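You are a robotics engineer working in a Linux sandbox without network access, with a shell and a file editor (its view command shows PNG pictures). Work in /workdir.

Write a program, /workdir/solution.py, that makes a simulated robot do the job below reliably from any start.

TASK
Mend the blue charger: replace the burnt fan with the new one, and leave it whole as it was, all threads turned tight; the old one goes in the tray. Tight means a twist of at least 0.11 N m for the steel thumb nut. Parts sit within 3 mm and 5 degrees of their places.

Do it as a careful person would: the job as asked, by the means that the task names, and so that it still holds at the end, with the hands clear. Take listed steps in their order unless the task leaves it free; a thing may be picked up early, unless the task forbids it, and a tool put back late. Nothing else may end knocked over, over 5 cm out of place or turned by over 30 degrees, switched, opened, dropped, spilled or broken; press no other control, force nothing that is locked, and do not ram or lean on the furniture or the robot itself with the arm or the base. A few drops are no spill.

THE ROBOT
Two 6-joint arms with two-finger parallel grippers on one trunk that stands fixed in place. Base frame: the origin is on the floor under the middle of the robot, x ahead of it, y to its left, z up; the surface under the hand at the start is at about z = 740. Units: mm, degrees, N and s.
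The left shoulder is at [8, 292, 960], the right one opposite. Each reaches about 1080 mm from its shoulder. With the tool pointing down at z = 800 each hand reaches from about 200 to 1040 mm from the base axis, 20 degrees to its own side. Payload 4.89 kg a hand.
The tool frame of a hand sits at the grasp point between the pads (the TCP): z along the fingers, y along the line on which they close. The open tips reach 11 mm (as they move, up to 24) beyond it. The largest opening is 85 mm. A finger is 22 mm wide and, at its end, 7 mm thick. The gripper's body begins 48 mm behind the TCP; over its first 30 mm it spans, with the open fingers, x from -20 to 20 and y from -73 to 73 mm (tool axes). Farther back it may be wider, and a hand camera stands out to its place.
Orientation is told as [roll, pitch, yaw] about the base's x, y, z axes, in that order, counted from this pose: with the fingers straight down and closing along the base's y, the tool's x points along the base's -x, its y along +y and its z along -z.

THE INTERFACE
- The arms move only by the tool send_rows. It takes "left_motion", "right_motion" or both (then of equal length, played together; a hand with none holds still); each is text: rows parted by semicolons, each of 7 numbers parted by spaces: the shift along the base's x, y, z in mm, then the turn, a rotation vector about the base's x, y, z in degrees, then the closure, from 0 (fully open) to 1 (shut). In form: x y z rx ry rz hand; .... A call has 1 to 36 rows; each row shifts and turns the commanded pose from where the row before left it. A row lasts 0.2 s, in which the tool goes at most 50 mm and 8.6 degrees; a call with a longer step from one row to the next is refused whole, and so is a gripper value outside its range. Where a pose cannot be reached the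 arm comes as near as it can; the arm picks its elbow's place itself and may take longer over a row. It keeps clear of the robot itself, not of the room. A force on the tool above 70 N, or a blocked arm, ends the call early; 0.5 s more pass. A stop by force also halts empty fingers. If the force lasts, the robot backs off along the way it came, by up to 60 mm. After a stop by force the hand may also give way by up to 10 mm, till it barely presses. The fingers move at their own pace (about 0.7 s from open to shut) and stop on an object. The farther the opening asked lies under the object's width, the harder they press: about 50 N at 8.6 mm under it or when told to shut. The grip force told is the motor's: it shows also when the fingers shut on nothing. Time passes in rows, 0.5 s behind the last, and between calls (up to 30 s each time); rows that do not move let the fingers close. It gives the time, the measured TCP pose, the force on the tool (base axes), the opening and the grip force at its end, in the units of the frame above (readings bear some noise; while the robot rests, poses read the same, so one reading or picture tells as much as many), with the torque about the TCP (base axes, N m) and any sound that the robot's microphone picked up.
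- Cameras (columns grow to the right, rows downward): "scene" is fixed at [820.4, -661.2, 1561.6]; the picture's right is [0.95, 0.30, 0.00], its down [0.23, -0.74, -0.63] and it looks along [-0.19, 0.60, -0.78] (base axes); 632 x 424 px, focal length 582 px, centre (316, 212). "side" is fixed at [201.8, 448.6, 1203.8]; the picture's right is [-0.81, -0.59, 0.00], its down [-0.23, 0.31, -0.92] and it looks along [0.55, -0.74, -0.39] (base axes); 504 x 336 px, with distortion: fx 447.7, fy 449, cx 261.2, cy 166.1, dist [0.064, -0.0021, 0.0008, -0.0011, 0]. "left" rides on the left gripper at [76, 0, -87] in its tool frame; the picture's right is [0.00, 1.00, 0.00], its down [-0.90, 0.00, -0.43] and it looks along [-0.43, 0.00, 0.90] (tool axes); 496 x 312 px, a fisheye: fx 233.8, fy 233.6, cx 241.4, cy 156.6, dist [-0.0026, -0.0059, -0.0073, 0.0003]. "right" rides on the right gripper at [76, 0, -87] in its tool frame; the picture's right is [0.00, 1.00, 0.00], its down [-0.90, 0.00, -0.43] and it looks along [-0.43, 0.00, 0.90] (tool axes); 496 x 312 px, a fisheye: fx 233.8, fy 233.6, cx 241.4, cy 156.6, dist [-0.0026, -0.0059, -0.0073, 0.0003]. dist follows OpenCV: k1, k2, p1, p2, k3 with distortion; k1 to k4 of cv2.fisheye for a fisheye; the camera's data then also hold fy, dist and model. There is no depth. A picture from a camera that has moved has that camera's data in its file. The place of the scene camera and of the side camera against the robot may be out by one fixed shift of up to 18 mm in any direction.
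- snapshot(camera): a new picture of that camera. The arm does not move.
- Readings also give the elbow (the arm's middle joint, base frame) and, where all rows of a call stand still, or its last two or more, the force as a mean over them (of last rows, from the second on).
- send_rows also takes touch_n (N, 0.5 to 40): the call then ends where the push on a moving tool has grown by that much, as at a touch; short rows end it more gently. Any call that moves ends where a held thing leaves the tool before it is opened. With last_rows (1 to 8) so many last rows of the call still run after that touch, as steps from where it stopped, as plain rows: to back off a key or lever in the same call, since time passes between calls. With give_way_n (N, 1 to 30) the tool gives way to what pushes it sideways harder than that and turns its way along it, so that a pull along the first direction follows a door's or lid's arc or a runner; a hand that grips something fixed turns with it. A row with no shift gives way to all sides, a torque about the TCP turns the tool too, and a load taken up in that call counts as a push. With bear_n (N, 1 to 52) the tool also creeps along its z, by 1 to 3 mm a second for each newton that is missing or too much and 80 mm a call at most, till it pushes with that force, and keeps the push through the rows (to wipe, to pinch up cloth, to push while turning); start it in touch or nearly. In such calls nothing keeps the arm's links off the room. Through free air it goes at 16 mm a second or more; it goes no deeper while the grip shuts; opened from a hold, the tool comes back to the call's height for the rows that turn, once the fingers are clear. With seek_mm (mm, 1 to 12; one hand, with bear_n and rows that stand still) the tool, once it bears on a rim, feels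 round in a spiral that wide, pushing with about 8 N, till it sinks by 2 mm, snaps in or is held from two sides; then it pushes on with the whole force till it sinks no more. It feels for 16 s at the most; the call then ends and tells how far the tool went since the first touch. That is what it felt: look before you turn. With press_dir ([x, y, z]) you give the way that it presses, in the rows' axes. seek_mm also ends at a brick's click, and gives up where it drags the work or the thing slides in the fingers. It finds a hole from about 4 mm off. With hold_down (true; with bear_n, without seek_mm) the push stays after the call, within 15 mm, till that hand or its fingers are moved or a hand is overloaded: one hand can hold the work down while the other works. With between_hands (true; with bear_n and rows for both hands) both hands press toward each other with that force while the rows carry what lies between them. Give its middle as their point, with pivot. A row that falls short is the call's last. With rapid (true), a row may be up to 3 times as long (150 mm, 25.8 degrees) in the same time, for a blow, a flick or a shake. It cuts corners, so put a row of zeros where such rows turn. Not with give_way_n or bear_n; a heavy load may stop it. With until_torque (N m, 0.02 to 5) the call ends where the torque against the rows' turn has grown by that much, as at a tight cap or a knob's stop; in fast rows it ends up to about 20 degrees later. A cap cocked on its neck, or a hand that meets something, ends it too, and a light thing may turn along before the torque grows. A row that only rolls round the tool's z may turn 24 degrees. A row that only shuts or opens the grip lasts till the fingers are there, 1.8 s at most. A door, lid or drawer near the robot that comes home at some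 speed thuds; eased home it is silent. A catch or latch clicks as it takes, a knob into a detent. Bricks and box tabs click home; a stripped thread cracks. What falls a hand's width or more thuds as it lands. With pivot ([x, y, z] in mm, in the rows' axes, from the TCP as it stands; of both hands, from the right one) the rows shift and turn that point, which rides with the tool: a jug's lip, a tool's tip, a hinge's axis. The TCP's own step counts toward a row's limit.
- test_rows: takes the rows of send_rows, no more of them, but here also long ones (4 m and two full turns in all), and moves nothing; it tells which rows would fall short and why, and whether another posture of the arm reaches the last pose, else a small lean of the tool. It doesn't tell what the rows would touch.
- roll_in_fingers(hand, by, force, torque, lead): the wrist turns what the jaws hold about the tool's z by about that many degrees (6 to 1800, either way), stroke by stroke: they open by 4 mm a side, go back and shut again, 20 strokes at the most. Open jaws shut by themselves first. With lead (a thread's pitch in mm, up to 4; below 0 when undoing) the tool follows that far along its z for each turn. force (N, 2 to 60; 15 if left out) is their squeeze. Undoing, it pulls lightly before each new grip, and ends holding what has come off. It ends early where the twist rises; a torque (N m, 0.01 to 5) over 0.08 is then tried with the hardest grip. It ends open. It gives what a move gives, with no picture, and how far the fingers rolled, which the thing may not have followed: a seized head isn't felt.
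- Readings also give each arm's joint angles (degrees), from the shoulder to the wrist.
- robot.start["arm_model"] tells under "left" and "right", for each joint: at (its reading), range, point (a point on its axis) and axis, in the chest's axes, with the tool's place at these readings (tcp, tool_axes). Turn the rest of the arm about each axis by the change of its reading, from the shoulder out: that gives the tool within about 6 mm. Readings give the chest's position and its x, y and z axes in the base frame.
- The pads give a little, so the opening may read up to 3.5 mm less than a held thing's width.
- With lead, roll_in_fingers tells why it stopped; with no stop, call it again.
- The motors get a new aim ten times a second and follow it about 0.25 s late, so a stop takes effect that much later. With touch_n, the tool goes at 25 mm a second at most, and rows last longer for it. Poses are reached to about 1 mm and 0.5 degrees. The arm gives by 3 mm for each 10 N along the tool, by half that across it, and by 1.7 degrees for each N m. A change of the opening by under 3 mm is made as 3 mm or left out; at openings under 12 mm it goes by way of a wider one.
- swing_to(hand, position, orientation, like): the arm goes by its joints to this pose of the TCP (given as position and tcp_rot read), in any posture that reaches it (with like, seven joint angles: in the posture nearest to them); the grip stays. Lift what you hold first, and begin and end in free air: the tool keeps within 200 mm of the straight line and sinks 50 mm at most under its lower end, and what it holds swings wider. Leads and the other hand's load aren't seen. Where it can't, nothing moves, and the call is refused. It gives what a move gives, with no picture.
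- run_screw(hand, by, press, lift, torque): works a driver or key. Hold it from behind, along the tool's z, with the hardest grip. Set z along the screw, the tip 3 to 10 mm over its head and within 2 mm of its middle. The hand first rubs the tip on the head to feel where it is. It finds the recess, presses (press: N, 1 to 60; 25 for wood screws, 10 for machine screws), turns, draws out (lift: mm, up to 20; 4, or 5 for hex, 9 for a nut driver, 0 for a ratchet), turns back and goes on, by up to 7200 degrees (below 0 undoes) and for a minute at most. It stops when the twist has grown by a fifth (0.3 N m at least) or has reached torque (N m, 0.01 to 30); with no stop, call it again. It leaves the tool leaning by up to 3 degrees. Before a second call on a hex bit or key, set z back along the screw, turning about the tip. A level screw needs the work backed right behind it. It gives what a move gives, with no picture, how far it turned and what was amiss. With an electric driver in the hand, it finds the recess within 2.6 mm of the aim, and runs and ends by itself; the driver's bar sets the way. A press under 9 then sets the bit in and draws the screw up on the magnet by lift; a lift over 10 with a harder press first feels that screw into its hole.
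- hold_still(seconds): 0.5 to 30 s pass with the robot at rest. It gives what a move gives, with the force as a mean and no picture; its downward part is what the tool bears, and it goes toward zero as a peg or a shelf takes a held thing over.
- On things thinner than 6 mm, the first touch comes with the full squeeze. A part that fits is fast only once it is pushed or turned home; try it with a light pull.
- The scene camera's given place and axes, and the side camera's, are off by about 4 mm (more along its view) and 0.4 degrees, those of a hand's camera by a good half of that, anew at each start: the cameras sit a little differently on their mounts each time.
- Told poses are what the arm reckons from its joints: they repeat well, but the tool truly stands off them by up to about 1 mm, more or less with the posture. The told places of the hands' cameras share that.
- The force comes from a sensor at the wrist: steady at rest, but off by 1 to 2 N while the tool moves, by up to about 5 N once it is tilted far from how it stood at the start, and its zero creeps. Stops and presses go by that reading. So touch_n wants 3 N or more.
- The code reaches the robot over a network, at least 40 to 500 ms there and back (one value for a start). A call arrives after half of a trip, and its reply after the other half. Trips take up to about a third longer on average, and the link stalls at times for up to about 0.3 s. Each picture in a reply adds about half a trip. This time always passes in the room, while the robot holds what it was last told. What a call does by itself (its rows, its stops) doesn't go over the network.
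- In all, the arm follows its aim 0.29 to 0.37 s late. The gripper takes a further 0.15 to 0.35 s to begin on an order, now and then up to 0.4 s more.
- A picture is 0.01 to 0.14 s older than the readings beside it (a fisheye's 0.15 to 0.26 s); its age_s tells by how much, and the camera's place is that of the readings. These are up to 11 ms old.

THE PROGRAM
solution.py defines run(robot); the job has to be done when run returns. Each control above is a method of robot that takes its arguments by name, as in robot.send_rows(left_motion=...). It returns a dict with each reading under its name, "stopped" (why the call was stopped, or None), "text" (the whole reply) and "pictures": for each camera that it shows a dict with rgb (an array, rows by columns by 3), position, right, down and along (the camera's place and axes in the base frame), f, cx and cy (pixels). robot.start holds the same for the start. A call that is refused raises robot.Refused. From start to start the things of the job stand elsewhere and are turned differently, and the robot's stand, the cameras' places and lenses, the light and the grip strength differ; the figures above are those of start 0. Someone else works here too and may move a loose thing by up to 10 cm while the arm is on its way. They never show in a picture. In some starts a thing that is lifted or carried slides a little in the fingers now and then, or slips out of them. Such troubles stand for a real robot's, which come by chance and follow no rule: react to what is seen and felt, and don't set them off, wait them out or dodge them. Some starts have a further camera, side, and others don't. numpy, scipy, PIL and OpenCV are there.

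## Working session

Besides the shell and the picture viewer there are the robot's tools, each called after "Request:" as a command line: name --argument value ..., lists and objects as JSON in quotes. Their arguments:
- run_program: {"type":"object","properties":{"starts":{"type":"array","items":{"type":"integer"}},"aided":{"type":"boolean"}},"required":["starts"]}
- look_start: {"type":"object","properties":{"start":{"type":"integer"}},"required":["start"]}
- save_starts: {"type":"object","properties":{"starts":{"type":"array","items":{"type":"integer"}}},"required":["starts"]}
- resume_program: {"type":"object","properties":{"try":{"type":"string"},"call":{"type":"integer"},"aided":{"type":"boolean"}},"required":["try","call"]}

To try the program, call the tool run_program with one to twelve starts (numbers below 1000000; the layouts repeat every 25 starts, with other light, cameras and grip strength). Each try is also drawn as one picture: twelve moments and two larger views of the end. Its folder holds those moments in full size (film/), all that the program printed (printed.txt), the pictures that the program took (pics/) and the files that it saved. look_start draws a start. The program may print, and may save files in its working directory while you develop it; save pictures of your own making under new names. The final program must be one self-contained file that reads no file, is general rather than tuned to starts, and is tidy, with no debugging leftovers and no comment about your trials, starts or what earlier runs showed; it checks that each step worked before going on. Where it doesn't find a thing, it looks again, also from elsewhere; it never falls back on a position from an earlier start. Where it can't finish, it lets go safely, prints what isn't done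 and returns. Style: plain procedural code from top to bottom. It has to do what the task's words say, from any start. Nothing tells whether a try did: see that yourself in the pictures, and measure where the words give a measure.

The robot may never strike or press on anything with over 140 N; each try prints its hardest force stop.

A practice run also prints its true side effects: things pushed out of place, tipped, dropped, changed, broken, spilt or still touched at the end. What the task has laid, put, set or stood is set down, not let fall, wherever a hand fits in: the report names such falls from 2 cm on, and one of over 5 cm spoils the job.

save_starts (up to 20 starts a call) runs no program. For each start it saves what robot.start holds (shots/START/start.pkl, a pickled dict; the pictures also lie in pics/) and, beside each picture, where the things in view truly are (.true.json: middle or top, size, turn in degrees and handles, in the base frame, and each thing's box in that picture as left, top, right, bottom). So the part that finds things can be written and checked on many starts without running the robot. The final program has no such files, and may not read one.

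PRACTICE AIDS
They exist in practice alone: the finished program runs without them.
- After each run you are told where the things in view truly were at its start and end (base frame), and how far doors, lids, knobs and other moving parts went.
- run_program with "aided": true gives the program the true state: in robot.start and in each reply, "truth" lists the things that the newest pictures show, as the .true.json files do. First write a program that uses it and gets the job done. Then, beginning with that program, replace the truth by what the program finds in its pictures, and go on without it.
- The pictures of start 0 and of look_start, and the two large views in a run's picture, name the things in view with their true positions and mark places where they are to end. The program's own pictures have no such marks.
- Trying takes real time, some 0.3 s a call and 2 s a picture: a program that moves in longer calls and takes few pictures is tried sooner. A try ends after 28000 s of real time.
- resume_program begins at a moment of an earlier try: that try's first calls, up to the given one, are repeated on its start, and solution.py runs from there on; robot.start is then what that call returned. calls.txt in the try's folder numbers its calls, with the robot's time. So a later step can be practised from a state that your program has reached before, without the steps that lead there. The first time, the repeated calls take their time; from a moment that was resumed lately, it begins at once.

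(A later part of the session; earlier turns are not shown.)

Request:
run_program --starts '[401,402,403,406,408,415,416,417]' --aided true

```text
start 401: the program ran to its end; ended at 1949 s after 952 calls; force stops 0; side effects: fr old was dropped, not set down; picture: runs/041_start401/film.png
truly, at the start (base frame, mm): blue charger middle [657.0, -105.0, 795.0], turned -97.0 degrees; new fan middle [596.0, -269.0, 754.0], turned 53.0 degrees; white dust filter middle [657.0, -105.0, 828.0], turned -97.0 degrees; grey finger guard middle [657.0, -105.0, 837.0], turned -97.0 degrees; steel thumb nut middle [636.0, -77.0, 848.0], turned -97.0 degrees; steel thumb nut middle [679.0, -133.0, 848.0], turned -97.0 degrees; burnt fan middle [657.0, -110.0, 810.0], turned -97.0 degrees; tray top [660.0, 90.0, 746.0], turned -90.0 degrees; silver finned converter middle [644.0, 210.0, 752.0], turned 3.0 degrees; brown return box right front ear middle [557.0, 300.0, 741.0], turned to -0.0 degrees (shut 90.0, open 0.0); brown return box right side middle [626.0, 299.0, 741.0], turned to 0.0 degrees (shut 90.0, open 0.0); tray middle [660.0, 90.0, 754.0], turned -90.0 degrees; brown return box inner wall middle [513.0, 400.0, 741.0], turned to 0.0 degrees (shut 90.0, open 0.0); brown return box wall top middle [535.0, 400.0, 741.0], turned to -0.0 degrees (shut 90.0, open 0.0); brown return box right back ear middle [693.0, 300.0, 741.0], turned to 0.0 degrees (shut 90.0, open 0.0); brown return box front wall middle [558.0, 400.0, 741.0], turned to -0.0 degrees (shut 90.0, open 0.0)
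truly, at the end (base frame, mm): blue charger middle [657.0, -105.0, 795.0], turned -97.0 degrees; new fan middle [656.0, -110.0, 810.0], turned -97.0 degrees; white dust filter middle [657.0, -105.0, 828.0], turned 172.0 degrees; grey finger guard middle [657.0, -105.0, 837.0], turned 172.0 degrees; steel thumb nut middle [635.0, -77.0, 848.0], turned -153.0 degrees; steel thumb nut middle [679.0, -133.0, 848.0], turned 131.0 degrees; burnt fan middle [661.0, 88.0, 758.0], turned -82.0 degrees; tray top [660.0, 90.0, 746.0], turned -90.0 degrees; tray middle [660.0, 90.0, 754.0], turned -90.0 degrees; silver finned converter middle [644.0, 210.0, 752.0], turned 3.0 degrees; brown return box inner wall middle [513.0, 400.0, 741.0], turned to 0.0 degrees (shut 90.0, open 0.0); brown return box left front ear middle [557.0, 500.0, 741.0], turned to -0.0 degrees (shut 90.0, open 0.0); brown return box wall top middle [535.0, 400.0, 741.0], turned to -0.0 degrees (shut 90.0, open 0.0); brown return box front wall middle [558.0, 400.0, 741.0], turned to -0.0 degrees (shut 90.0, open 0.0); brown return box right back ear middle [693.0, 300.0, 741.0], turned to 0.0 degrees (shut 90.0, open 0.0); brown return box right side middle [626.0, 299.0, 741.0], turned to 0.0 degrees (shut 90.0, open 0.0)
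truly, parts that move: brown return box right front ear turns from 90 (shut) to 0 (open) degrees: -0 at the start, -0 to -0 on the way, -0 at the end; brown return box right side turns from 90 (shut) to 0 (open) degrees: 0 at the start, 0 to 0 on the way, 0 at the end; brown return box inner wall turns from 90 (shut) to 0 (open) degrees: 0 at the start, 0 to 0 on the way, 0 at the end; brown return box wall top turns from 90 (shut) to 0 (open) degrees: -0 at the start, -0 to -0 on the way, -0 at the end; brown return box right back ear turns from 90 (shut) to 0 (open) degrees: 0 at the start, 0 to 0 on the way, 0 at the end; brown return box front wall turns from 90 (shut) to 0 (open) degrees: -0 at the start, -0 to -0 on the way, -0 at the end; brown return box left front ear turns from 90 (shut) to 0 (open) degrees: -0 at the start, -0 to -0 on the way, -0 at the end; brown return box left side turns from 90 (shut) to 0 (open) degrees: 0 at the start, 0 to 0 on the way, 0 at the end
Mishap: the old fan slipped out of the fingers.
Mishap: the new fan slipped out of the fingers.
Mishap: the cover slipped out of the fingers.
Mishap: the nut 1 has moved.
Done: the new fan is in, both nuts are tight and the burnt fan is in the tray.

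start 402: the program ran to its end; ended at 2435 s after 1494 calls; force stops 0; side effects: none; picture: runs/041_start402/film.png
truly, at the start (base frame, mm): blue charger middle [630.0, -51.0, 795.0], turned -77.0 degrees; new fan middle [794.0, -9.0, 754.0], turned 57.0 degrees; white dust filter middle [630.0, -51.0, 828.0], turned -77.0 degrees; grey finger guard middle [630.0, -51.0, 837.0], turned -77.0 degrees; steel thumb nut middle [600.0, -33.0, 848.0], turned -77.0 degrees; steel thumb nut middle [660.0, -70.0, 848.0], turned -77.0 degrees; burnt fan middle [631.0, -56.0, 810.0], turned -77.0 degrees; tray top [709.0, 190.0, 746.0], turned -90.0 degrees; silver finned converter middle [694.0, 311.0, 752.0], turned 3.0 degrees; brown return box right front ear middle [606.0, 400.0, 741.0], turned to -0.0 degrees (shut 90.0, open 0.0); brown return box right side middle [676.0, 400.0, 741.0], turned to 0.0 degrees (shut 90.0, open 0.0); tray middle [709.0, 190.0, 754.0], turned -90.0 degrees; brown return box right back ear middle [743.0, 400.0, 741.0], turned to 0.0 degrees (shut 90.0, open 0.0); brown return box wall top middle [585.0, 500.0, 741.0], turned to -0.0 degrees (shut 90.0, open 0.0); brown return box inner wall middle [563.0, 500.0, 741.0], turned to 0.0 degrees (shut 90.0, open 0.0); brown return box front wall middle [607.0, 500.0, 741.0], turned to -0.0 degrees (shut 90.0, open 0.0)
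truly, at the end (base frame, mm): blue charger middle [630.0, -51.0, 795.0], turned -76.0 degrees; new fan middle [630.0, -56.0, 810.0], turned -76.0 degrees; white dust filter middle [629.0, -52.0, 828.0], turned -166.0 degrees; grey finger guard middle [629.0, -52.0, 837.0], turned -166.0 degrees; steel thumb nut middle [599.0, -33.0, 848.0], turned -93.0 degrees; steel thumb nut middle [660.0, -70.0, 848.0], turned -6.0 degrees; burnt fan middle [710.0, 189.0, 758.0], turned -90.0 degrees; tray top [709.0, 190.0, 746.0], turned -90.0 degrees; tray middle [709.0, 190.0, 754.0], turned -90.0 degrees; silver finned converter middle [694.0, 311.0, 752.0], turned 3.0 degrees; brown return box inner wall middle [563.0, 500.0, 741.0], turned to 0.0 degrees (shut 90.0, open 0.0); brown return box wall top middle [585.0, 500.0, 741.0], turned to -0.0 degrees (shut 90.0, open 0.0); brown return box right side middle [676.0, 400.0, 741.0], turned to 0.0 degrees (shut 90.0, open 0.0); brown return box right back ear middle [743.0, 400.0, 741.0], turned to 0.0 degrees (shut 90.0, open 0.0); brown return box front wall middle [607.0, 500.0, 741.0], turned to -0.0 degrees (shut 90.0, open 0.0); brown return box right front ear middle [606.0, 400.0, 741.0], turned to -0.0 degrees (shut 90.0, open 0.0)
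truly, parts that move: brown return box right front ear turns from 90 (shut) to 0 (open) degrees: -0 at the start, -0 to -0 on the way, -0 at the end; brown return box right side turns from 90 (shut) to 0 (open) degrees: 0 at the start, 0 to 0 on the way, 0 at the end; brown return box right back ear turns from 90 (shut) to 0 (open) degrees: 0 at the start, 0 to 0 on the way, 0 at the end; brown return box wall top turns from 90 (shut) to 0 (open) degrees: -0 at the start, -0 to -0 on the way, -0 at the end; brown return box inner wall turns from 90 (shut) to 0 (open) degrees: 0 at the start, 0 to 0 on the way, 0 at the end; brown return box front wall turns from 90 (shut) to 0 (open) degrees: -0 at the start, -0 to -0 on the way, -0 at the end; brown return box left front ear turns from 90 (shut) to 0 (open) degrees: -0 at the start, -0 to -0 on the way, -0 at the end; brown return box left side turns from 90 (shut) to 0 (open) degrees: 0 at the start, 0 to 0 on the way, 0 at the end
Mishap: the cover slipped out of the fingers.
Mishap: the nut 1 has moved.
Mishap: the nut 1 slipped out of the fingers.
Mishap: the hand could not reach its aim.
Mishap: the nut 2 slipped out of the fingers.
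Done: the new fan is in, both nuts are tight and the burnt fan is in the tray.

start 403: the program ran to its end; ended at 1428 s after 734 calls; force stops 0; side effects: fr old was dropped, not set down; picture: runs/041_start403/film.png
truly, at the start (base frame, mm): blue charger middle [738.0, -36.0, 795.0], turned -63.0 degrees; new fan middle [802.0, -218.0, 754.0], turned -68.0 degrees; white dust filter middle [738.0, -36.0, 828.0], turned -63.0 degrees; grey finger guard middle [738.0, -36.0, 837.0], turned -63.0 degrees; steel thumb nut middle [704.0, -25.0, 848.0], turned -63.0 degrees; steel thumb nut middle [771.0, -47.0, 848.0], turned -63.0 degrees; burnt fan middle [740.0, -40.0, 810.0], turned -63.0 degrees; tray top [810.0, 140.0, 746.0], turned -90.0 degrees; brown return box right front ear middle [707.0, 350.0, 741.0], turned to -0.0 degrees (shut 90.0, open 0.0); silver finned converter middle [794.0, 260.0, 752.0], turned 3.0 degrees; tray middle [810.0, 140.0, 754.0], turned -90.0 degrees; brown return box right side middle [776.0, 349.0, 741.0], turned to 0.0 degrees (shut 90.0, open 0.0); brown return box inner wall middle [663.0, 450.0, 741.0], turned to 0.0 degrees (shut 90.0, open 0.0)
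truly, at the end (base frame, mm): blue charger middle [738.0, -36.0, 795.0], turned -64.0 degrees; new fan middle [740.0, -40.0, 810.0], turned -64.0 degrees; white dust filter middle [738.0, -36.0, 828.0], turned -64.0 degrees; grey finger guard middle [738.0, -37.0, 837.0], turned -65.0 degrees; steel thumb nut middle [704.0, -25.0, 848.0], turned -160.0 degrees; steel thumb nut middle [771.0, -48.0, 848.0], turned -151.0 degrees; burnt fan middle [809.0, 126.0, 758.0], turned -96.0 degrees; tray top [810.0, 140.0, 746.0], turned -90.0 degrees; tray middle [810.0, 140.0, 754.0], turned -90.0 degrees; silver finned converter middle [794.0, 260.0, 752.0], turned 3.0 degrees; fan leaflet middle [1086.0, -28.0, 874.0], turned -105.0 degrees; brown return box right side middle [776.0, 349.0, 741.0], turned to 0.0 degrees (shut 90.0, open 0.0); brown return box right back ear middle [843.0, 350.0, 741.0], turned to 0.0 degrees (shut 90.0, open 0.0); brown return box right front ear middle [707.0, 350.0, 741.0], turned to -0.0 degrees (shut 90.0, open 0.0); brown return box right lid wing middle [909.0, 360.0, 741.0], turned to 0.0 degrees (shut 90.0, open 0.0); brown return box inner wall middle [663.0, 450.0, 741.0], turned to 0.0 degrees (shut 90.0, open 0.0)
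truly, parts that move: brown return box right front ear turns from 90 (shut) to 0 (open) degrees: -0 at the start, -0 to -0 on the way, -0 at the end; brown return box right side turns from 90 (shut) to 0 (open) degrees: 0 at the start, 0 to 0 on the way, 0 at the end; brown return box inner wall turns from 90 (shut) to 0 (open) degrees: 0 at the start, 0 to 0 on the way, 0 at the end; brown return box wall top turns from 90 (shut) to 0 (open) degrees: -0 at the start, -0 to -0 on the way, -0 at the end; brown return box front wall turns from 90 (shut) to 0 (open) degrees: -0 at the start, -0 to -0 on the way, -0 at the end; brown return box left front ear turns from 90 (shut) to 0 (open) degrees: -0 at the start, -0 to -0 on the way, -0 at the end; brown return box right back ear turns from 90 (shut) to 0 (open) degrees: 0 at the start, 0 to 0 on the way, 0 at the end; brown return box right lid wing turns from 90 (shut) to 0 (open) degrees: 0 at the start, 0 to 0 on the way, 0 at the end
Mishap: the nut 1 slipped out of the fingers.
Mishap: the nut 2 slipped out of the fingers.
Mishap: the old fan slipped out of the fingers.
Mishap: the new fan slipped out of the fingers.
Done: the new fan is in, both nuts are tight and the burnt fan is in the tray.

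start 406: the program ran to its end; ended at 1042 s after 632 calls; force stops 0; side effects: none; picture: runs/041_start406/film.png
truly, at the start (base frame, mm): blue charger middle [723.0, -79.0, 795.0], turned -124.0 degrees; new fan middle [900.0, -73.0, 754.0], turned 110.0 degrees; white dust filter middle [723.0, -79.0, 828.0], turned -124.0 degrees; grey finger guard middle [723.0, -79.0, 837.0], turned -124.0 degrees; steel thumb nut middle [717.0, -45.0, 848.0], turned -124.0 degrees; steel thumb nut middle [730.0, -114.0, 848.0], turned -124.0 degrees; burnt fan middle [721.0, -83.0, 810.0], turned -124.0 degrees; tray top [810.0, 90.0, 746.0], turned -90.0 degrees; brown return box right front ear middle [707.0, 300.0, 741.0], turned to -0.0 degrees (shut 90.0, open 0.0); silver finned converter middle [794.0, 210.0, 752.0], turned 3.0 degrees; brown return box inner wall middle [663.0, 400.0, 741.0], turned to 0.0 degrees (shut 90.0, open 0.0); brown return box right side middle [776.0, 299.0, 741.0], turned to 0.0 degrees (shut 90.0, open 0.0); brown return box wall top middle [685.0, 400.0, 741.0], turned to -0.0 degrees (shut 90.0, open 0.0); brown return box front wall middle [708.0, 400.0, 741.0], turned to -0.0 degrees (shut 90.0, open 0.0); tray middle [810.0, 90.0, 754.0], turned -90.0 degrees; brown return box middle [776.0, 400.0, 741.0], turned -90.0 degrees
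truly, at the end (base frame, mm): blue charger middle [723.0, -79.0, 795.0], turned -124.0 degrees; new fan middle [900.0, -73.0, 754.0], turned 110.0 degrees; white dust filter middle [680.0, 79.0, 747.0], turned 99.0 degrees; grey finger guard middle [680.0, -251.0, 746.0], turned -157.0 degrees; steel thumb nut middle [809.0, -160.0, 749.0], turned -5.0 degrees; steel thumb nut middle [767.0, -312.0, 750.0], turned -59.0 degrees; burnt fan middle [749.0, -33.0, 810.0], turned -72.0 degrees; tray top [810.0, 90.0, 746.0], turned -90.0 degrees; fan leaflet middle [1061.0, -88.0, 874.0], turned -88.0 degrees; tray middle [810.0, 90.0, 754.0], turned -90.0 degrees; brown return box inner wall middle [663.0, 400.0, 741.0], turned to 0.0 degrees (shut 90.0, open 0.0); brown return box wall top middle [685.0, 400.0, 741.0], turned to -0.0 degrees (shut 90.0, open 0.0); brown return box left front ear middle [707.0, 500.0, 741.0], turned to -0.0 degrees (shut 90.0, open 0.0); brown return box front wall middle [708.0, 400.0, 741.0], turned to -0.0 degrees (shut 90.0, open 0.0); silver finned converter middle [794.0, 210.0, 752.0], turned 3.0 degrees
truly, parts that move: brown return box right front ear turns from 90 (shut) to 0 (open) degrees: -0 at the start, -0 to -0 on the way, -0 at the end; brown return box inner wall turns from 90 (shut) to 0 (open) degrees: 0 at the start, 0 to 0 on the way, 0 at the end; brown return box right side turns from 90 (shut) to 0 (open) degrees: 0 at the start, 0 to 0 on the way, 0 at the end; brown return box wall top turns from 90 (shut) to 0 (open) degrees: -0 at the start, -0 to -0 on the way, -0 at the end; brown return box front wall turns from 90 (shut) to 0 (open) degrees: -0 at the start, -0 to -0 on the way, -0 at the end; brown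 return box left front ear turns from 90 (shut) to 0 (open) degrees: -0 at the start, -0 to -0 on the way, -0 at the end; brown return box right back ear turns from 90 (shut) to 0 (open) degrees: 0 at the start, 0 to 0 on the way, 0 at the end; brown return box right lid wing turns from 90 (shut) to 0 (open) degrees: 0 at the start, 0 to 0 on the way, 0 at the end
Mishap: the cover slipped out of the fingers.
Mishap: the fingers met something beside the filter.
Mishap: the fingers missed the filter.
Mishap: the hand could not reach its aim.
Mishap: the fingers met something beside the filter.
Mishap: the fingers missed the filter.
Mishap: the old fan slipped out of the fingers.
Stopped: the charger is not to be found. Not done: put the burnt fan in the tray, fit the new fan, put the filter back, put the guard back, screw the first nut tight, screw the second nut tight.

start 408: the program ran to its end; ended at 1351 s after 812 calls; force stops 0; side effects: none; picture: runs/041_start408/film.png
truly, at the start (base frame, mm): blue charger middle [814.0, -48.0, 795.0], turned -103.0 degrees; new fan middle [637.0, 1.0, 754.0], turned -144.0 degrees; white dust filter middle [814.0, -48.0, 828.0], turned -103.0 degrees; grey finger guard middle [814.0, -48.0, 837.0], turned -103.0 degrees; steel thumb nut middle [795.0, -18.0, 848.0], turned -103.0 degrees; steel thumb nut middle [833.0, -78.0, 848.0], turned -103.0 degrees; burnt fan middle [813.0, -52.0, 810.0], turned -103.0 degrees; tray top [709.0, 140.0, 746.0], turned -90.0 degrees; silver finned converter middle [694.0, 261.0, 752.0], turned 3.0 degrees; tray middle [709.0, 140.0, 754.0], turned -90.0 degrees; brown return box right front ear middle [606.0, 350.0, 741.0], turned to -0.0 degrees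 (shut 90.0, open 0.0); brown return box right side middle [676.0, 350.0, 741.0], turned to 0.0 degrees (shut 90.0, open 0.0)
truly, at the end (base frame, mm): blue charger middle [815.0, -48.0, 795.0], turned -103.0 degrees; new fan middle [815.0, -52.0, 810.0], turned -103.0 degrees; white dust filter middle [816.0, -47.0, 828.0], turned 167.0 degrees; grey finger guard middle [816.0, -47.0, 837.0], turned 167.0 degrees; steel thumb nut middle [796.0, -18.0, 848.0], turned 150.0 degrees; steel thumb nut middle [834.0, -78.0, 848.0], turned 20.0 degrees; burnt fan middle [710.0, 143.0, 758.0], turned 91.0 degrees; tray top [710.0, 142.0, 746.0], turned -89.0 degrees; tray middle [710.0, 142.0, 754.0], turned -89.0 degrees; silver finned converter middle [694.0, 261.0, 752.0], turned 3.0 degrees; brown return box inner wall middle [563.0, 450.0, 741.0], turned to 0.0 degrees (shut 90.0, open 0.0); brown return box wall top middle [585.0, 450.0, 741.0], turned to -0.0 degrees (shut 90.0, open 0.0); brown return box right back ear middle [743.0, 350.0, 741.0], turned to 0.0 degrees (shut 90.0, open 0.0); brown return box right side middle [676.0, 350.0, 741.0], turned to 0.0 degrees (shut 90.0, open 0.0); brown return box front wall middle [607.0, 450.0, 741.0], turned to -0.0 degrees (shut 90.0, open 0.0); fan leaflet middle [1033.0, -19.0, 874.0], turned -89.0 degrees
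truly, parts that move: brown return box right front ear turns from 90 (shut) to 0 (open) degrees: -0 at the start, -0 to -0 on the way, -0 at the end; brown return box right side turns from 90 (shut) to 0 (open) degrees: 0 at the start, 0 to 0 on the way, 0 at the end; brown return box inner wall turns from 90 (shut) to 0 (open) degrees: 0 at the start, 0 to 0 on the way, 0 at the end; brown return box wall top turns from 90 (shut) to 0 (open) degrees: -0 at the start, -0 to -0 on the way, -0 at the end; brown return box front wall turns from 90 (shut) to 0 (open) degrees: -0 at the start, -0 to -0 on the way, -0 at the end; brown return box left front ear turns from 90 (shut) to 0 (open) degrees: -0 at the start, -0 to -0 on the way, -0 at the end; brown return box left side turns from 90 (shut) to 0 (open) degrees: 0 at the start, 0 to 0 on the way, 0 at the end; brown return box right lid wing turns from 90 (shut) to 0 (open) degrees: 0 at the start, 0 to 0 on the way, 0 at the end
Mishap: the cover slipped out of the fingers.
Mishap: the old fan slipped out of the fingers.
Mishap: the fingers met something beside the old fan.
Mishap: the fingers met something beside the old fan.
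Mishap: the new fan slipped out of the fingers.
Mishap: the guard slipped out of the fingers.
Done: the new fan is in, both nuts are tight and the burnt fan is in the tray.

start 415: the program ran to its end; ended at 829 s after 552 calls; force stops 0; side effects: none; picture: runs/041_start415/film.png
truly, at the start (base frame, mm): blue charger middle [883.0, -64.0, 795.0], turned -123.0 degrees; new fan middle [728.0, -75.0, 754.0], turned -150.0 degrees; white dust filter middle [883.0, -64.0, 828.0], turned -123.0 degrees; grey finger guard middle [883.0, -64.0, 837.0], turned -123.0 degrees; steel thumb nut middle [876.0, -29.0, 848.0], turned -123.0 degrees; steel thumb nut middle [891.0, -98.0, 848.0], turned -123.0 degrees; burnt fan middle [881.0, -68.0, 810.0], turned -123.0 degrees; tray top [810.0, 140.0, 746.0], turned -90.0 degrees; brown return box right front ear middle [707.0, 350.0, 741.0], turned to -0.0 degrees (shut 90.0, open 0.0); brown return box right side middle [776.0, 349.0, 741.0], turned to 0.0 degrees (shut 90.0, open 0.0); brown return box front wall middle [708.0, 450.0, 741.0], turned to -0.0 degrees (shut 90.0, open 0.0); brown return box wall top middle [685.0, 450.0, 741.0], turned to -0.0 degrees (shut 90.0, open 0.0); brown return box inner wall middle [663.0, 450.0, 741.0], turned to 0.0 degrees (shut 90.0, open 0.0); silver finned converter middle [794.0, 260.0, 752.0], turned 3.0 degrees; brown return box middle [776.0, 450.0, 741.0], turned -90.0 degrees; brown return box right back ear middle [843.0, 350.0, 741.0], turned to 0.0 degrees (shut 90.0, open 0.0)
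truly, at the end (base frame, mm): blue charger middle [883.0, -64.0, 795.0], turned -123.0 degrees; new fan middle [728.0, -75.0, 754.0], turned -150.0 degrees; white dust filter middle [680.0, 89.0, 747.0], turned -80.0 degrees; grey finger guard middle [850.0, -218.0, 772.0], turned 5.0 degrees; steel thumb nut middle [739.0, 29.0, 749.0], turned 9.0 degrees; steel thumb nut middle [790.0, -180.0, 749.0], turned -93.0 degrees; burnt fan middle [880.0, -67.0, 810.0], turned -123.0 degrees; tray top [810.0, 140.0, 746.0], turned -90.0 degrees; fan leaflet middle [1143.0, -13.0, 874.0], turned -82.0 degrees; brown return box inner wall middle [663.0, 450.0, 741.0], turned to 0.0 degrees (shut 90.0, open 0.0); brown return box wall top middle [685.0, 450.0, 741.0], turned to -0.0 degrees (shut 90.0, open 0.0); brown return box front wall middle [708.0, 450.0, 741.0], turned to -0.0 degrees (shut 90.0, open 0.0); brown return box left front ear middle [707.0, 550.0, 741.0], turned to -0.0 degrees (shut 90.0, open 0.0); brown return box right front ear middle [707.0, 350.0, 741.0], turned to -0.0 degrees (shut 90.0, open 0.0)
truly, parts that move: brown return box right front ear turns from 90 (shut) to 0 (open) degrees: -0 at the start, -0 to -0 on the way, -0 at the end; brown return box right side turns from 90 (shut) to 0 (open) degrees: 0 at the start, 0 to 0 on the way, 0 at the end; brown return box front wall turns from 90 (shut) to 0 (open) degrees: -0 at the start, -0 to -0 on the way, -0 at the end; brown return box wall top turns from 90 (shut) to 0 (open) degrees: -0 at the start, -0 to -0 on the way, -0 at the end; brown return box inner wall turns from 90 (shut) to 0 (open) degrees: 0 at the start, 0 to 0 on the way, 0 at the end; brown return box right back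 ear turns from 90 (shut) to 0 (open) degrees: 0 at the start, 0 to 0 on the way, 0 at the end; brown return box left front ear turns from 90 (shut) to 0 (open) degrees: -0 at the start, -0 to -0 on the way, -0 at the end; brown return box right lid wing turns from 90 (shut) to 0 (open) degrees: 0 at the start, 0 to 0 on the way, 0 at the end
Mishap: the nut 1 slipped out of the fingers.
Mishap: the cover slipped out of the fingers.
Stopped: lost. Not done: put the burnt fan in the tray, fit the new fan, put the filter back, put the guard back, screw the first nut tight, screw the second nut tight.

start 416: the program ran to its end; ended at 1117 s after 625 calls; force stops 0; side effects: none; picture: runs/041_start416/film.png
truly, at the start (base frame, mm): blue charger middle [625.0, -71.0, 795.0], turned -89.0 degrees; new fan middle [868.0, -68.0, 754.0], turned -153.0 degrees; white dust filter middle [625.0, -71.0, 828.0], turned -89.0 degrees; grey finger guard middle [625.0, -71.0, 837.0], turned -89.0 degrees; steel thumb nut middle [600.0, -46.0, 848.0], turned -89.0 degrees; steel thumb nut middle [651.0, -95.0, 848.0], turned -89.0 degrees; burnt fan middle [625.0, -75.0, 810.0], turned -89.0 degrees; tray top [710.0, 140.0, 746.0], turned -90.0 degrees; tray middle [710.0, 140.0, 754.0], turned -90.0 degrees; silver finned converter middle [694.0, 260.0, 752.0], turned 3.0 degrees; brown return box right front ear middle [607.0, 350.0, 741.0], turned to -0.0 degrees (shut 90.0, open 0.0); brown return box right side middle [676.0, 349.0, 741.0], turned to 0.0 degrees (shut 90.0, open 0.0); brown return box right back ear middle [743.0, 350.0, 741.0], turned to 0.0 degrees (shut 90.0, open 0.0); brown return box right lid wing middle [809.0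, 360.0, 741.0], turned to 0.0 degrees (shut 90.0, open 0.0); brown return box front wall middle [608.0, 450.0, 741.0], turned to -0.0 degrees (shut 90.0, open 0.0); brown return box wall top middle [585.0, 450.0, 741.0], turned to -0.0 degrees (shut 90.0, open 0.0)
truly, at the end (base frame, mm): blue charger middle [624.0, -70.0, 795.0], turned -89.0 degrees; new fan middle [625.0, -75.0, 810.0], turned -89.0 degrees; white dust filter middle [624.0, -70.0, 828.0], turned -89.0 degrees; grey finger guard middle [625.0, -70.0, 837.0], turned -89.0 degrees; steel thumb nut middle [599.0, -46.0, 848.0], turned -43.0 degrees; steel thumb nut middle [650.0, -95.0, 848.0], turned -71.0 degrees; burnt fan middle [710.0, 140.0, 758.0], turned -90.0 degrees; tray top [710.0, 140.0, 746.0], turned -90.0 degrees; tray middle [710.0, 140.0, 754.0], turned -90.0 degrees; silver finned converter middle [694.0, 260.0, 752.0], turned 3.0 degrees; brown return box inner wall middle [563.0, 450.0, 741.0], turned to 0.0 degrees (shut 90.0, open 0.0); brown return box right side middle [676.0, 349.0, 741.0], turned to 0.0 degrees (shut 90.0, open 0.0); brown return box right back ear middle [743.0, 350.0, 741.0], turned to 0.0 degrees (shut 90.0, open 0.0); brown return box wall top middle [585.0, 450.0, 741.0], turned to -0.0 degrees (shut 90.0, open 0.0); brown return box front wall middle [608.0, 450.0, 741.0], turned to -0.0 degrees (shut 90.0, open 0.0); brown return box right front ear middle [607.0, 350.0, 741.0], turned to -0.0 degrees (shut 90.0, open 0.0)
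truly, parts that move: brown return box right front ear turns from 90 (shut) to 0 (open) degrees: -0 at the start, -0 to -0 on the way, -0 at the end; brown return box right side turns from 90 (shut) to 0 (open) degrees: 0 at the start, 0 to 0 on the way, 0 at the end; brown return box right back ear turns from 90 (shut) to 0 (open) degrees: 0 at the start, 0 to 0 on the way, 0 at the end; brown return box right lid wing turns from 90 (shut) to 0 (open) degrees: 0 at the start, 0 to 0 on the way, 0 at the end; brown return box front wall turns from 90 (shut) to 0 (open) degrees: -0 at the start, -0 to -0 on the way, -0 at the end; brown return box wall top turns from 90 (shut) to 0 (open) degrees: -0 at the start, -0 to -0 on the way, -0 at the end; brown return box inner wall turns from 90 (shut) to 0 (open) degrees: 0 at the start, 0 to 0 on the way, 0 at the end; brown return box left front ear turns from 90 (shut) to 0 (open) degrees: -0 at the start, -0 to -0 on the way, -0 at the end
Mishap: the cover slipped out of the fingers.
Mishap: the nut 1 slipped out of the fingers.
Mishap: the nut 2 slipped out of the fingers.
Done: the new fan is in, both nuts are tight and the burnt fan is in the tray.

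start 417: the program ran to its end; ended at 2290 s after 1170 calls; force stops 0; side effects: none; picture: runs/041_start417/film.png
truly, at the start (base frame, mm): blue charger middle [878.0, -199.0, 795.0], turned -76.0 degrees; new fan middle [612.0, -269.0, 754.0], turned -110.0 degrees; white dust filter middle [878.0, -199.0, 828.0], turned -76.0 degrees; grey finger guard middle [878.0, -199.0, 837.0], turned -76.0 degrees; steel thumb nut middle [848.0, -180.0, 848.0], turned -76.0 degrees; steel thumb nut middle [908.0, -217.0, 848.0], turned -76.0 degrees; burnt fan middle [879.0, -203.0, 810.0], turned -76.0 degrees; tray top [691.0, -123.0, 746.0], turned 29.0 degrees; silver finned converter middle [744.0, 160.0, 752.0], turned 3.0 degrees; brown return box right front ear middle [657.0, 250.0, 741.0], turned to -0.0 degrees (shut 90.0, open 0.0); brown return box right side middle [726.0, 249.0, 741.0], turned to 0.0 degrees (shut 90.0, open 0.0); tray middle [691.0, -123.0, 754.0], turned 29.0 degrees; brown return box right back ear middle [793.0, 250.0, 741.0], turned to 0.0 degrees (shut 90.0, open 0.0); brown return box inner wall middle [613.0, 350.0, 741.0], turned to 0.0 degrees (shut 90.0, open 0.0); brown return box wall top middle [635.0, 350.0, 741.0], turned to -0.0 degrees (shut 90.0, open 0.0); brown return box front wall middle [658.0, 350.0, 741.0], turned to -0.0 degrees (shut 90.0, open 0.0)
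truly, at the end (base frame, mm): blue charger middle [878.0, -198.0, 795.0], turned -76.0 degrees; new fan middle [879.0, -202.0, 810.0], turned -76.0 degrees; white dust filter middle [878.0, -198.0, 828.0], turned -76.0 degrees; grey finger guard middle [878.0, -198.0, 837.0], turned -76.0 degrees; steel thumb nut middle [848.0, -180.0, 848.0], turned 109.0 degrees; steel thumb nut middle [908.0, -216.0, 848.0], turned -170.0 degrees; burnt fan middle [691.0, -122.0, 758.0], turned 29.0 degrees; tray top [691.0, -122.0, 746.0], turned 29.0 degrees; tray middle [691.0, -122.0, 754.0], turned 29.0 degrees; brown return box inner wall middle [613.0, 350.0, 741.0], turned to 0.0 degrees (shut 90.0, open 0.0); brown return box left front ear middle [657.0, 450.0, 741.0], turned to -0.0 degrees (shut 90.0, open 0.0); brown return box wall top middle [635.0, 350.0, 741.0], turned to -0.0 degrees (shut 90.0, open 0.0); silver finned converter middle [744.0, 160.0, 752.0], turned 3.0 degrees; fan leaflet middle [1092.0, -114.0, 874.0], turned -97.0 degrees; brown return box front wall middle [658.0, 350.0, 741.0], turned to -0.0 degrees (shut 90.0, open 0.0); brown return box left side middle [726.0, 451.0, 741.0], turned to 0.0 degrees (shut 90.0, open 0.0)
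truly, parts that move: brown return box right front ear turns from 90 (shut) to 0 (open) degrees: -0 at the start, -0 to -0 on the way, -0 at the end; brown return box right side turns from 90 (shut) to 0 (open) degrees: 0 at the start, 0 to 0 on the way, 0 at the end; brown return box right back ear turns from 90 (shut) to 0 (open) degrees: 0 at the start, 0 to 0 on the way, 0 at the end; brown return box inner wall turns from 90 (shut) to 0 (open) degrees: 0 at the start, 0 to 0 on the way, 0 at the end; brown return box wall top turns from 90 (shut) to 0 (open) degrees: -0 at the start, -0 to -0 on the way, -0 at the end; brown return box front wall turns from 90 (shut) to 0 (open) degrees: -0 at the start, -0 to -0 on the way, -0 at the end; brown return box left front ear turns from 90 (shut) to 0 (open) degrees: -0 at the start, -0 to -0 on the way, -0 at the end; brown return box left side turns from 90 (shut) to 0 (open) degrees: 0 at the start, 0 to 0 on the way, 0 at the end
Mishap: the nut 1 slipped out of the fingers.
Mishap: the old fan slipped out of the fingers.
Mishap: there is no room to grip the old fan.
Mishap: the new fan slipped out of the fingers.
Mishap: the fingers missed the new fan.
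Mishap: the hand could not reach its aim.
Mishap: the new fan has moved.
Mishap: the nut 2 slipped out of the fingers.
Done: the new fan is in, both nuts are tight and the burnt fan is in the tray.
```

```bash
cd /workdir/runs; for s in 406 415; do echo == $s; grep -E 'CHAOS|Mishap|Stopped|!!|located|fetch|speck|close|park|down|lookout|search' 041_start$s/log.txt | cut -c1-210; done
```

```text
== 406
 154s c70 p12 CHAOS kinds ('old fan', 'new fan', 'cover')
 155s c71 p12 park nut 1 (810.0 -160.0 742.0 | 159.5) 0.00 31.49
 168s c77 p14 down nut 1 True (809.7 -160.4 742.7 | 159.5) 742.70
 280s c121 p16 park nut 2 (770.0 -220.0 742.0 | 155.3) 0.00 36.56
 293s c127 p18 down nut 2 True (770.0 -219.4 742.5 | 155.6) 742.49
 324s c145 p20 park cover (860.0 -240.0 742.0 | -146.7) 0.00 36.38
 328s c150 p20 CHAOS drop cover (859.6 -240.7 905.0 | 32.9) [([816.0, -184.0, 755.0], -150.0, 16), ([838.0, -220.0, 754.0], -132.0, 12)]
 328s c150 p20 PRINT Mishap: the cover slipped out of the fingers.
 370s c179 p30 located guard (837.6 -219.0 750.3 | -41.0) 12.27 filter (1048.7 -186.8 810.9 | -131.7) 93.82
 370s c181 p30 CHAOS found filter (1048.7 -186.8 810.9 | -131.7) 93.82 truth [([816.0, -184.0, 755.0], -150.0, 16)]
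 370s c181 p30 fetch filter (1021.4 -189.1 843.7 | -3.3) 34.08 (4.3 0.0 -42.5 | 0.0) (0, 60.0) -9.42 -7.42
 394s c192 p30 PRINT Mishap: the fingers met something beside the filter.
 420s c213 p36 located guard (837.4 -218.7 751.2 | -41.0) 11.75 filter (1014.5 -215.1 848.7 | 36.3) 79.82
 420s c215 p36 CHAOS found filter (1014.5 -215.1 848.7 | 36.3) 79.82 truth [([816.0, -184.0, 755.0], -150.0, 16)]
 420s c215 p36 fetch filter (1008.6 -197.3 879.0 | -15.0) 36.51 (-4.2 0.0 -35.4 | 0.0) (0, 50.0) 11.55 0.91
 444s c227 p36 PRINT Mishap: the fingers missed the filter.
 477s c251 p44 located guard (838.1 -218.8 751.2 | -41.3) 11.96 filter (832.3 -208.1 812.0 | -83.5) 95.14
 477s c253 p44 CHAOS found filter (832.3 -208.1 812.0 | -83.5) 95.14 truth [([816.0, -184.0, 755.0], -150.0, 16)]
 477s c253 p44 fetch filter (844.3 -201.5 826.9 | 177.7) 31.37 (4.7 0.0 -19.8 | 90.0) (0, 62.0) 11.66 31.78
 485s c256 p44 PRINT Mishap: the hand could not reach its aim.
 521s c284 p54 located guard (837.8 -219.0 750.6 | -41.0) 12.60 filter (1046.8 -183.1 841.7 | -86.7) 108.12
 521s c286 p54 CHAOS found filter (1046.8 -183.1 841.7 | -86.7) 108.12 truth [([816.0, -184.0, 755.0], -150.0, 16)]
 521s c286 p54 fetch filter (1027.9 -184.0 871.2 | 3.6) 38.12 (-3.3 0.0 -34.8 | -90.0) (0, 62.0) 10.19 2.35
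 545s c297 p54 PRINT Mishap: the fingers met something beside the filter.
 572s c318 p60 located filter (990.8 -183.6 860.3 | -122.5) 29.94
 572s c320 p60 CHAOS found filter (990.8 -183.6 860.3 | -122.5) 29.94 truth [([816.0, -184.0, 755.0], -150.0, 16)]
 572s c320 p60 fetch filter (981.7 -184.6 883.6 | -115.7) 19.00 (-6.3 0.0 -24.2 | 0.0) (0, 20.0) 16.30 27.34
 592s c330 p60 PRINT Mishap: the fingers missed the filter.
 624s c355 p68 located guard (838.0 -219.4 751.6 | -41.6) 11.93
 624s c357 p68 CHAOS found guard (838.0 -219.4 751.6 | -41.6) 11.93 truth [([838.0, -220.0, 754.0], -132.0, 12)]
 624s c357 p68 fetch guard (839.9 -222.6 769.2 | 138.4) 11.93 (0.0 0.0 -17.9 | -180.0) (0, 0.0) 19.81 30.77
 644s c365 p68 park guard (680.0 -250.0 742.0 | -66.6) 0.00 31.16
 658s c369 p68 down guard True (680.2 -250.3 744.3 | -66.8) 744.17
 688s c392 p76 located filter (814.8 -182.2 750.5 | -150.1) 15.74
 688s c394 p76 CHAOS found filter (814.8 -182.2 750.5 | -150.1) 15.74 truth [([816.0, -184.0, 755.0], -150.0, 16)]
 688s c394 p76 fetch filter (797.0 -199.0 771.2 | -150.1) 15.74 (-24.0 0.0 -21.2 | 0.0) (0, 0.0) 17.03 16.73
 716s c408 p76 park filter (680.0 80.0 742.0 | 99.3) 0.00 27.15
 735s c412 p76 down filter True (680.0 80.3 742.7 | 99.3) 742.57
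 773s c440 p86 located filter (679.7 80.0 742.1 | 98.4) 1.11
 773s c442 p86 CHAOS found filter (679.7 80.0 742.1 | 98.4) 1.11 truth [([680.0, 79.0, 747.0], 99.0, 0)]
 801s c461 p94 located guard (680.3 -250.2 742.8 | -67.8) 1.07
 801s c463 p94 CHAOS found guard (680.3 -250.2 742.8 | -67.8) 1.07 truth [([680.0, -251.0, 746.0], -157.0, 0)]
 838s c484 p96 CHAOS drop old fan (742.4 4.1 910.3 | 118.0) [([749.0, -33.0, 810.0], -72.0, 0)]
 838s c484 p96 PRINT Mishap: the old fan slipped out of the fingers.
 849s c490 p97 search charger (722.5 -77.5 798.0 | 55.0) 0.37
 854s c494 p98 search charger (722.5 -77.5 798.0 | 55.0) 0.36
 859s c498 p99 search charger (722.5 -77.5 798.0 | 55.0) 0.35
 863s c502 p100 search charger (722.5 -77.5 798.0 | 55.0) 0.35
 871s c505 p101 lookout charger (712.5 -80.0 798.0 | 60.0) 0.35
 875s c508 p102 search charger (722.5 -80.0 798.0 | 55.0) 0.46
 880s c512 p103 search charger (725.0 -80.0 798.0 | 55.0) 0.41
 885s c516 p104 search charger (725.0 -80.0 798.0 | 55.0) 0.40
 890s c520 p105 search charger (725.0 -80.0 798.0 | 55.0) 0.40
 894s c523 p106 lookout charger (725.0 -80.0 798.0 | 55.0) 0.33
 898s c526 p107 search charger (725.0 -80.0 798.0 | 55.0) 0.40
 903s c530 p108 search charger (725.0 -80.0 798.0 | 55.0) 0.40
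 908s c534 p109 search charger (727.5 -82.5 798.0 | 55.0) 0.40
 913s c538 p110 search charger (732.5 -85.0 798.0 | 55.0) 0.38
 918s c541 p111 lookout charger (712.5 -95.0 798.0 | 55.0) 0.52
 922s c544 p112 search charger (722.5 -80.0 798.0 | 55.0) 0.45
 928s c548 p113 search charger (722.5 -80.0 798.0 | 55.0) 0.42
 932s c552 p114 search charger (722.5 -80.0 798.0 | 55.0) 0.41
 937s c556 p115 search charger (722.5 -80.0 798.0 | 55.0) 0.42
 942s c559 p116 lookout charger (720.0 -75.0 798.0 | 55.0) 0.41
 946s c562 p117 search charger (722.5 -80.0 798.0 | 55.0) 0.44
 952s c566 p118 search charger (725.0 -80.0 798.0 | 55.0) 0.41
 956s c570 p119 search charger (725.0 -80.0 798.0 | 55.0) 0.40
 961s c574 p120 search charger (725.0 -80.0 798.0 | 55.0) 0.40
 966s c577 p121 lookout charger (730.0 -87.5 798.0 | 60.0) 0.31
 970s c580 p122 search charger (735.0 -87.5 798.0 | 60.0) 0.35
 975s c584 p123 search charger (737.5 -90.0 798.0 | 60.0) 0.33
 980s c588 p124 search charger (742.5 -92.5 798.0 | 60.0) 0.32
 985s c592 p125 search charger (747.5 -95.0 798.0 | 60.0) 0.30
 990s c595 p126 lookout charger (785.0 -87.5 798.0 | 80.0) 0.14
 994s c597 p127 lookout charger (660.0 -92.5 798.0 | 90.0) 0.27
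 998s c600 p128 search charger (720.0 -82.5 798.0 | 55.0) 0.43
1004s c604 p129 search charger (725.0 -80.0 798.0 | 55.0) 0.42
1009s c608 p130 search charger (725.0 -80.0 798.0 | 55.0) 0.40
1014s c612 p131 search charger (725.0 -80.0 798.0 | 55.0) 0.40
1018s c615 p132 lookout charger (697.5 -65.0 798.0 | 60.0) 0.26
1023s c618 p133 search charger (722.5 -77.5 798.0 | 55.0) 0.53
1028s c622 p134 search charger (725.0 -80.0 798.0 | 55.0) 0.42
1032s c626 p135 search charger (725.0 -80.0 798.0 | 55.0) 0.40
1038s c630 p136 search charger (725.0 -80.0 798.0 | 55.0) 0.39
1038s c630 p136 PRINT Stopped: the charger is not to be found. Not done: put the burnt fan in the tray, fit the new fan, put the filter back, put the guard back, screw the first nut tight, screw the second nut 
== 415
 137s c61 p12 CHAOS kinds ('nut', 'cover')
 138s c62 p12 park nut 1 (740.0 30.0 742.0 | 174.1) 0.00 31.21
 144s c69 p13 CHAOS drop nut 1 (739.8 29.8 904.9 | 174.2) [([739.0, 29.0, 749.0], 9.0, 0), ([890.0, -98.0, 848.0], -123.0, 0)]
 144s c69 p13 PRINT Mishap: the nut 1 slipped out of the fingers.
 182s c95 p22 speck [740.  30. 742.] 0.78
 207s c114 p30 close 0.83
 207s c114 p30 located nut 1 (739.0 30.0 742.0 | 0.0) 0.00
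 207s c116 p30 CHAOS found nut 1 (739.0 30.0 742.0 | 0.0) 0.00 truth [([739.0, 29.0, 749.0], 9.0, 0), ([890.0, -98.0, 848.0], -123.0, 0)]
 304s c157 p32 park nut 2 (790.0 -180.0 742.0 | 58.2) 0.00 44.01
 319s c163 p34 down nut 2 True (789.8 -179.6 742.3 | 58.3) 742.25
 346s c181 p36 park cover (700.0 -200.0 742.0 | -122.4) 0.00 47.21
 350s c186 p36 CHAOS drop cover (761.0 -154.6 904.6 | 57.5) [([828.0, -106.0, 807.0], -136.0, 10), ([769.0, -194.0, 755.0], 46.0, 162)]
 350s c186 p36 PRINT Mishap: the cover slipped out of the fingers.
 387s c215 p46 located guard (768.5 -194.0 759.4 | -43.7) 162.56 filter (828.6 -103.8 802.0 | 43.7) 10.57
 387s c217 p46 CHAOS found filter (828.6 -103.8 802.0 | 43.7) 10.57 truth [([828.0, -106.0, 807.0], -136.0, 10)]
 387s c217 p46 fetch filter (842.8 -91.2 825.3 | -135.9) 1.95 (19.1 0.0 -23.2 | -180.0) (0, -10.0) 17.80 10.60
 412s c231 p46 park filter (680.0 90.0 742.0 | 99.9) -10.00 24.89
 427s c235 p46 down filter True (680.3 90.5 743.5 | 99.9) 743.39
 459s c263 p56 located filter (679.8 90.3 740.9 | 99.6) 0.80
 459s c265 p56 CHAOS found filter (679.8 90.3 740.9 | 99.6) 0.80 truth [([680.0, 89.0, 747.0], -80.0, 0)]
 486s c284 p64 located guard (769.0 -194.0 758.6 | -43.5) 162.07
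 486s c286 p64 CHAOS found guard (769.0 -194.0 758.6 | -43.5) 162.07 truth [([769.0, -194.0, 755.0], 46.0, 162)]
 486s c286 p64 fetch guard (746.9 -180.1 774.6 | -53.5) 34.15 (14.0 0.0 -27.2 | -0.0) (90, 60.0) -44.53 22.12
 506s c295 p64 park guard (850.0 -220.0 742.0 | -107.1) 60.00 49.41
 521s c299 p64 down guard True (850.1 -220.1 772.6 | 31.7) 742.49
 547s c319 p72 located
 569s c338 p80 located
 591s c357 p88 located
 613s c376 p96 located
 636s c395 p104 located
 658s c414 p112 located
 681s c433 p120 located
 704s c452 p128 located
 729s c471 p136 located
 752s c490 p144 located
 774s c509 p152 located
 796s c528 p160 located
 803s c532 p160 CHAOS lost guard [([850.0, -218.0, 772.0], 5.0, 90)]
 826s c550 p168 CHAOS data guard 90 905.00 ([850.0, -218.0, 772.0], 5.0, 90)
 826s c550 p168 PRINT Stopped: lost. Not done: put the burnt fan in the tray, fit the new fan, put the filter back, put the guard back, screw the first nut tight, screw the second nut tight.
```

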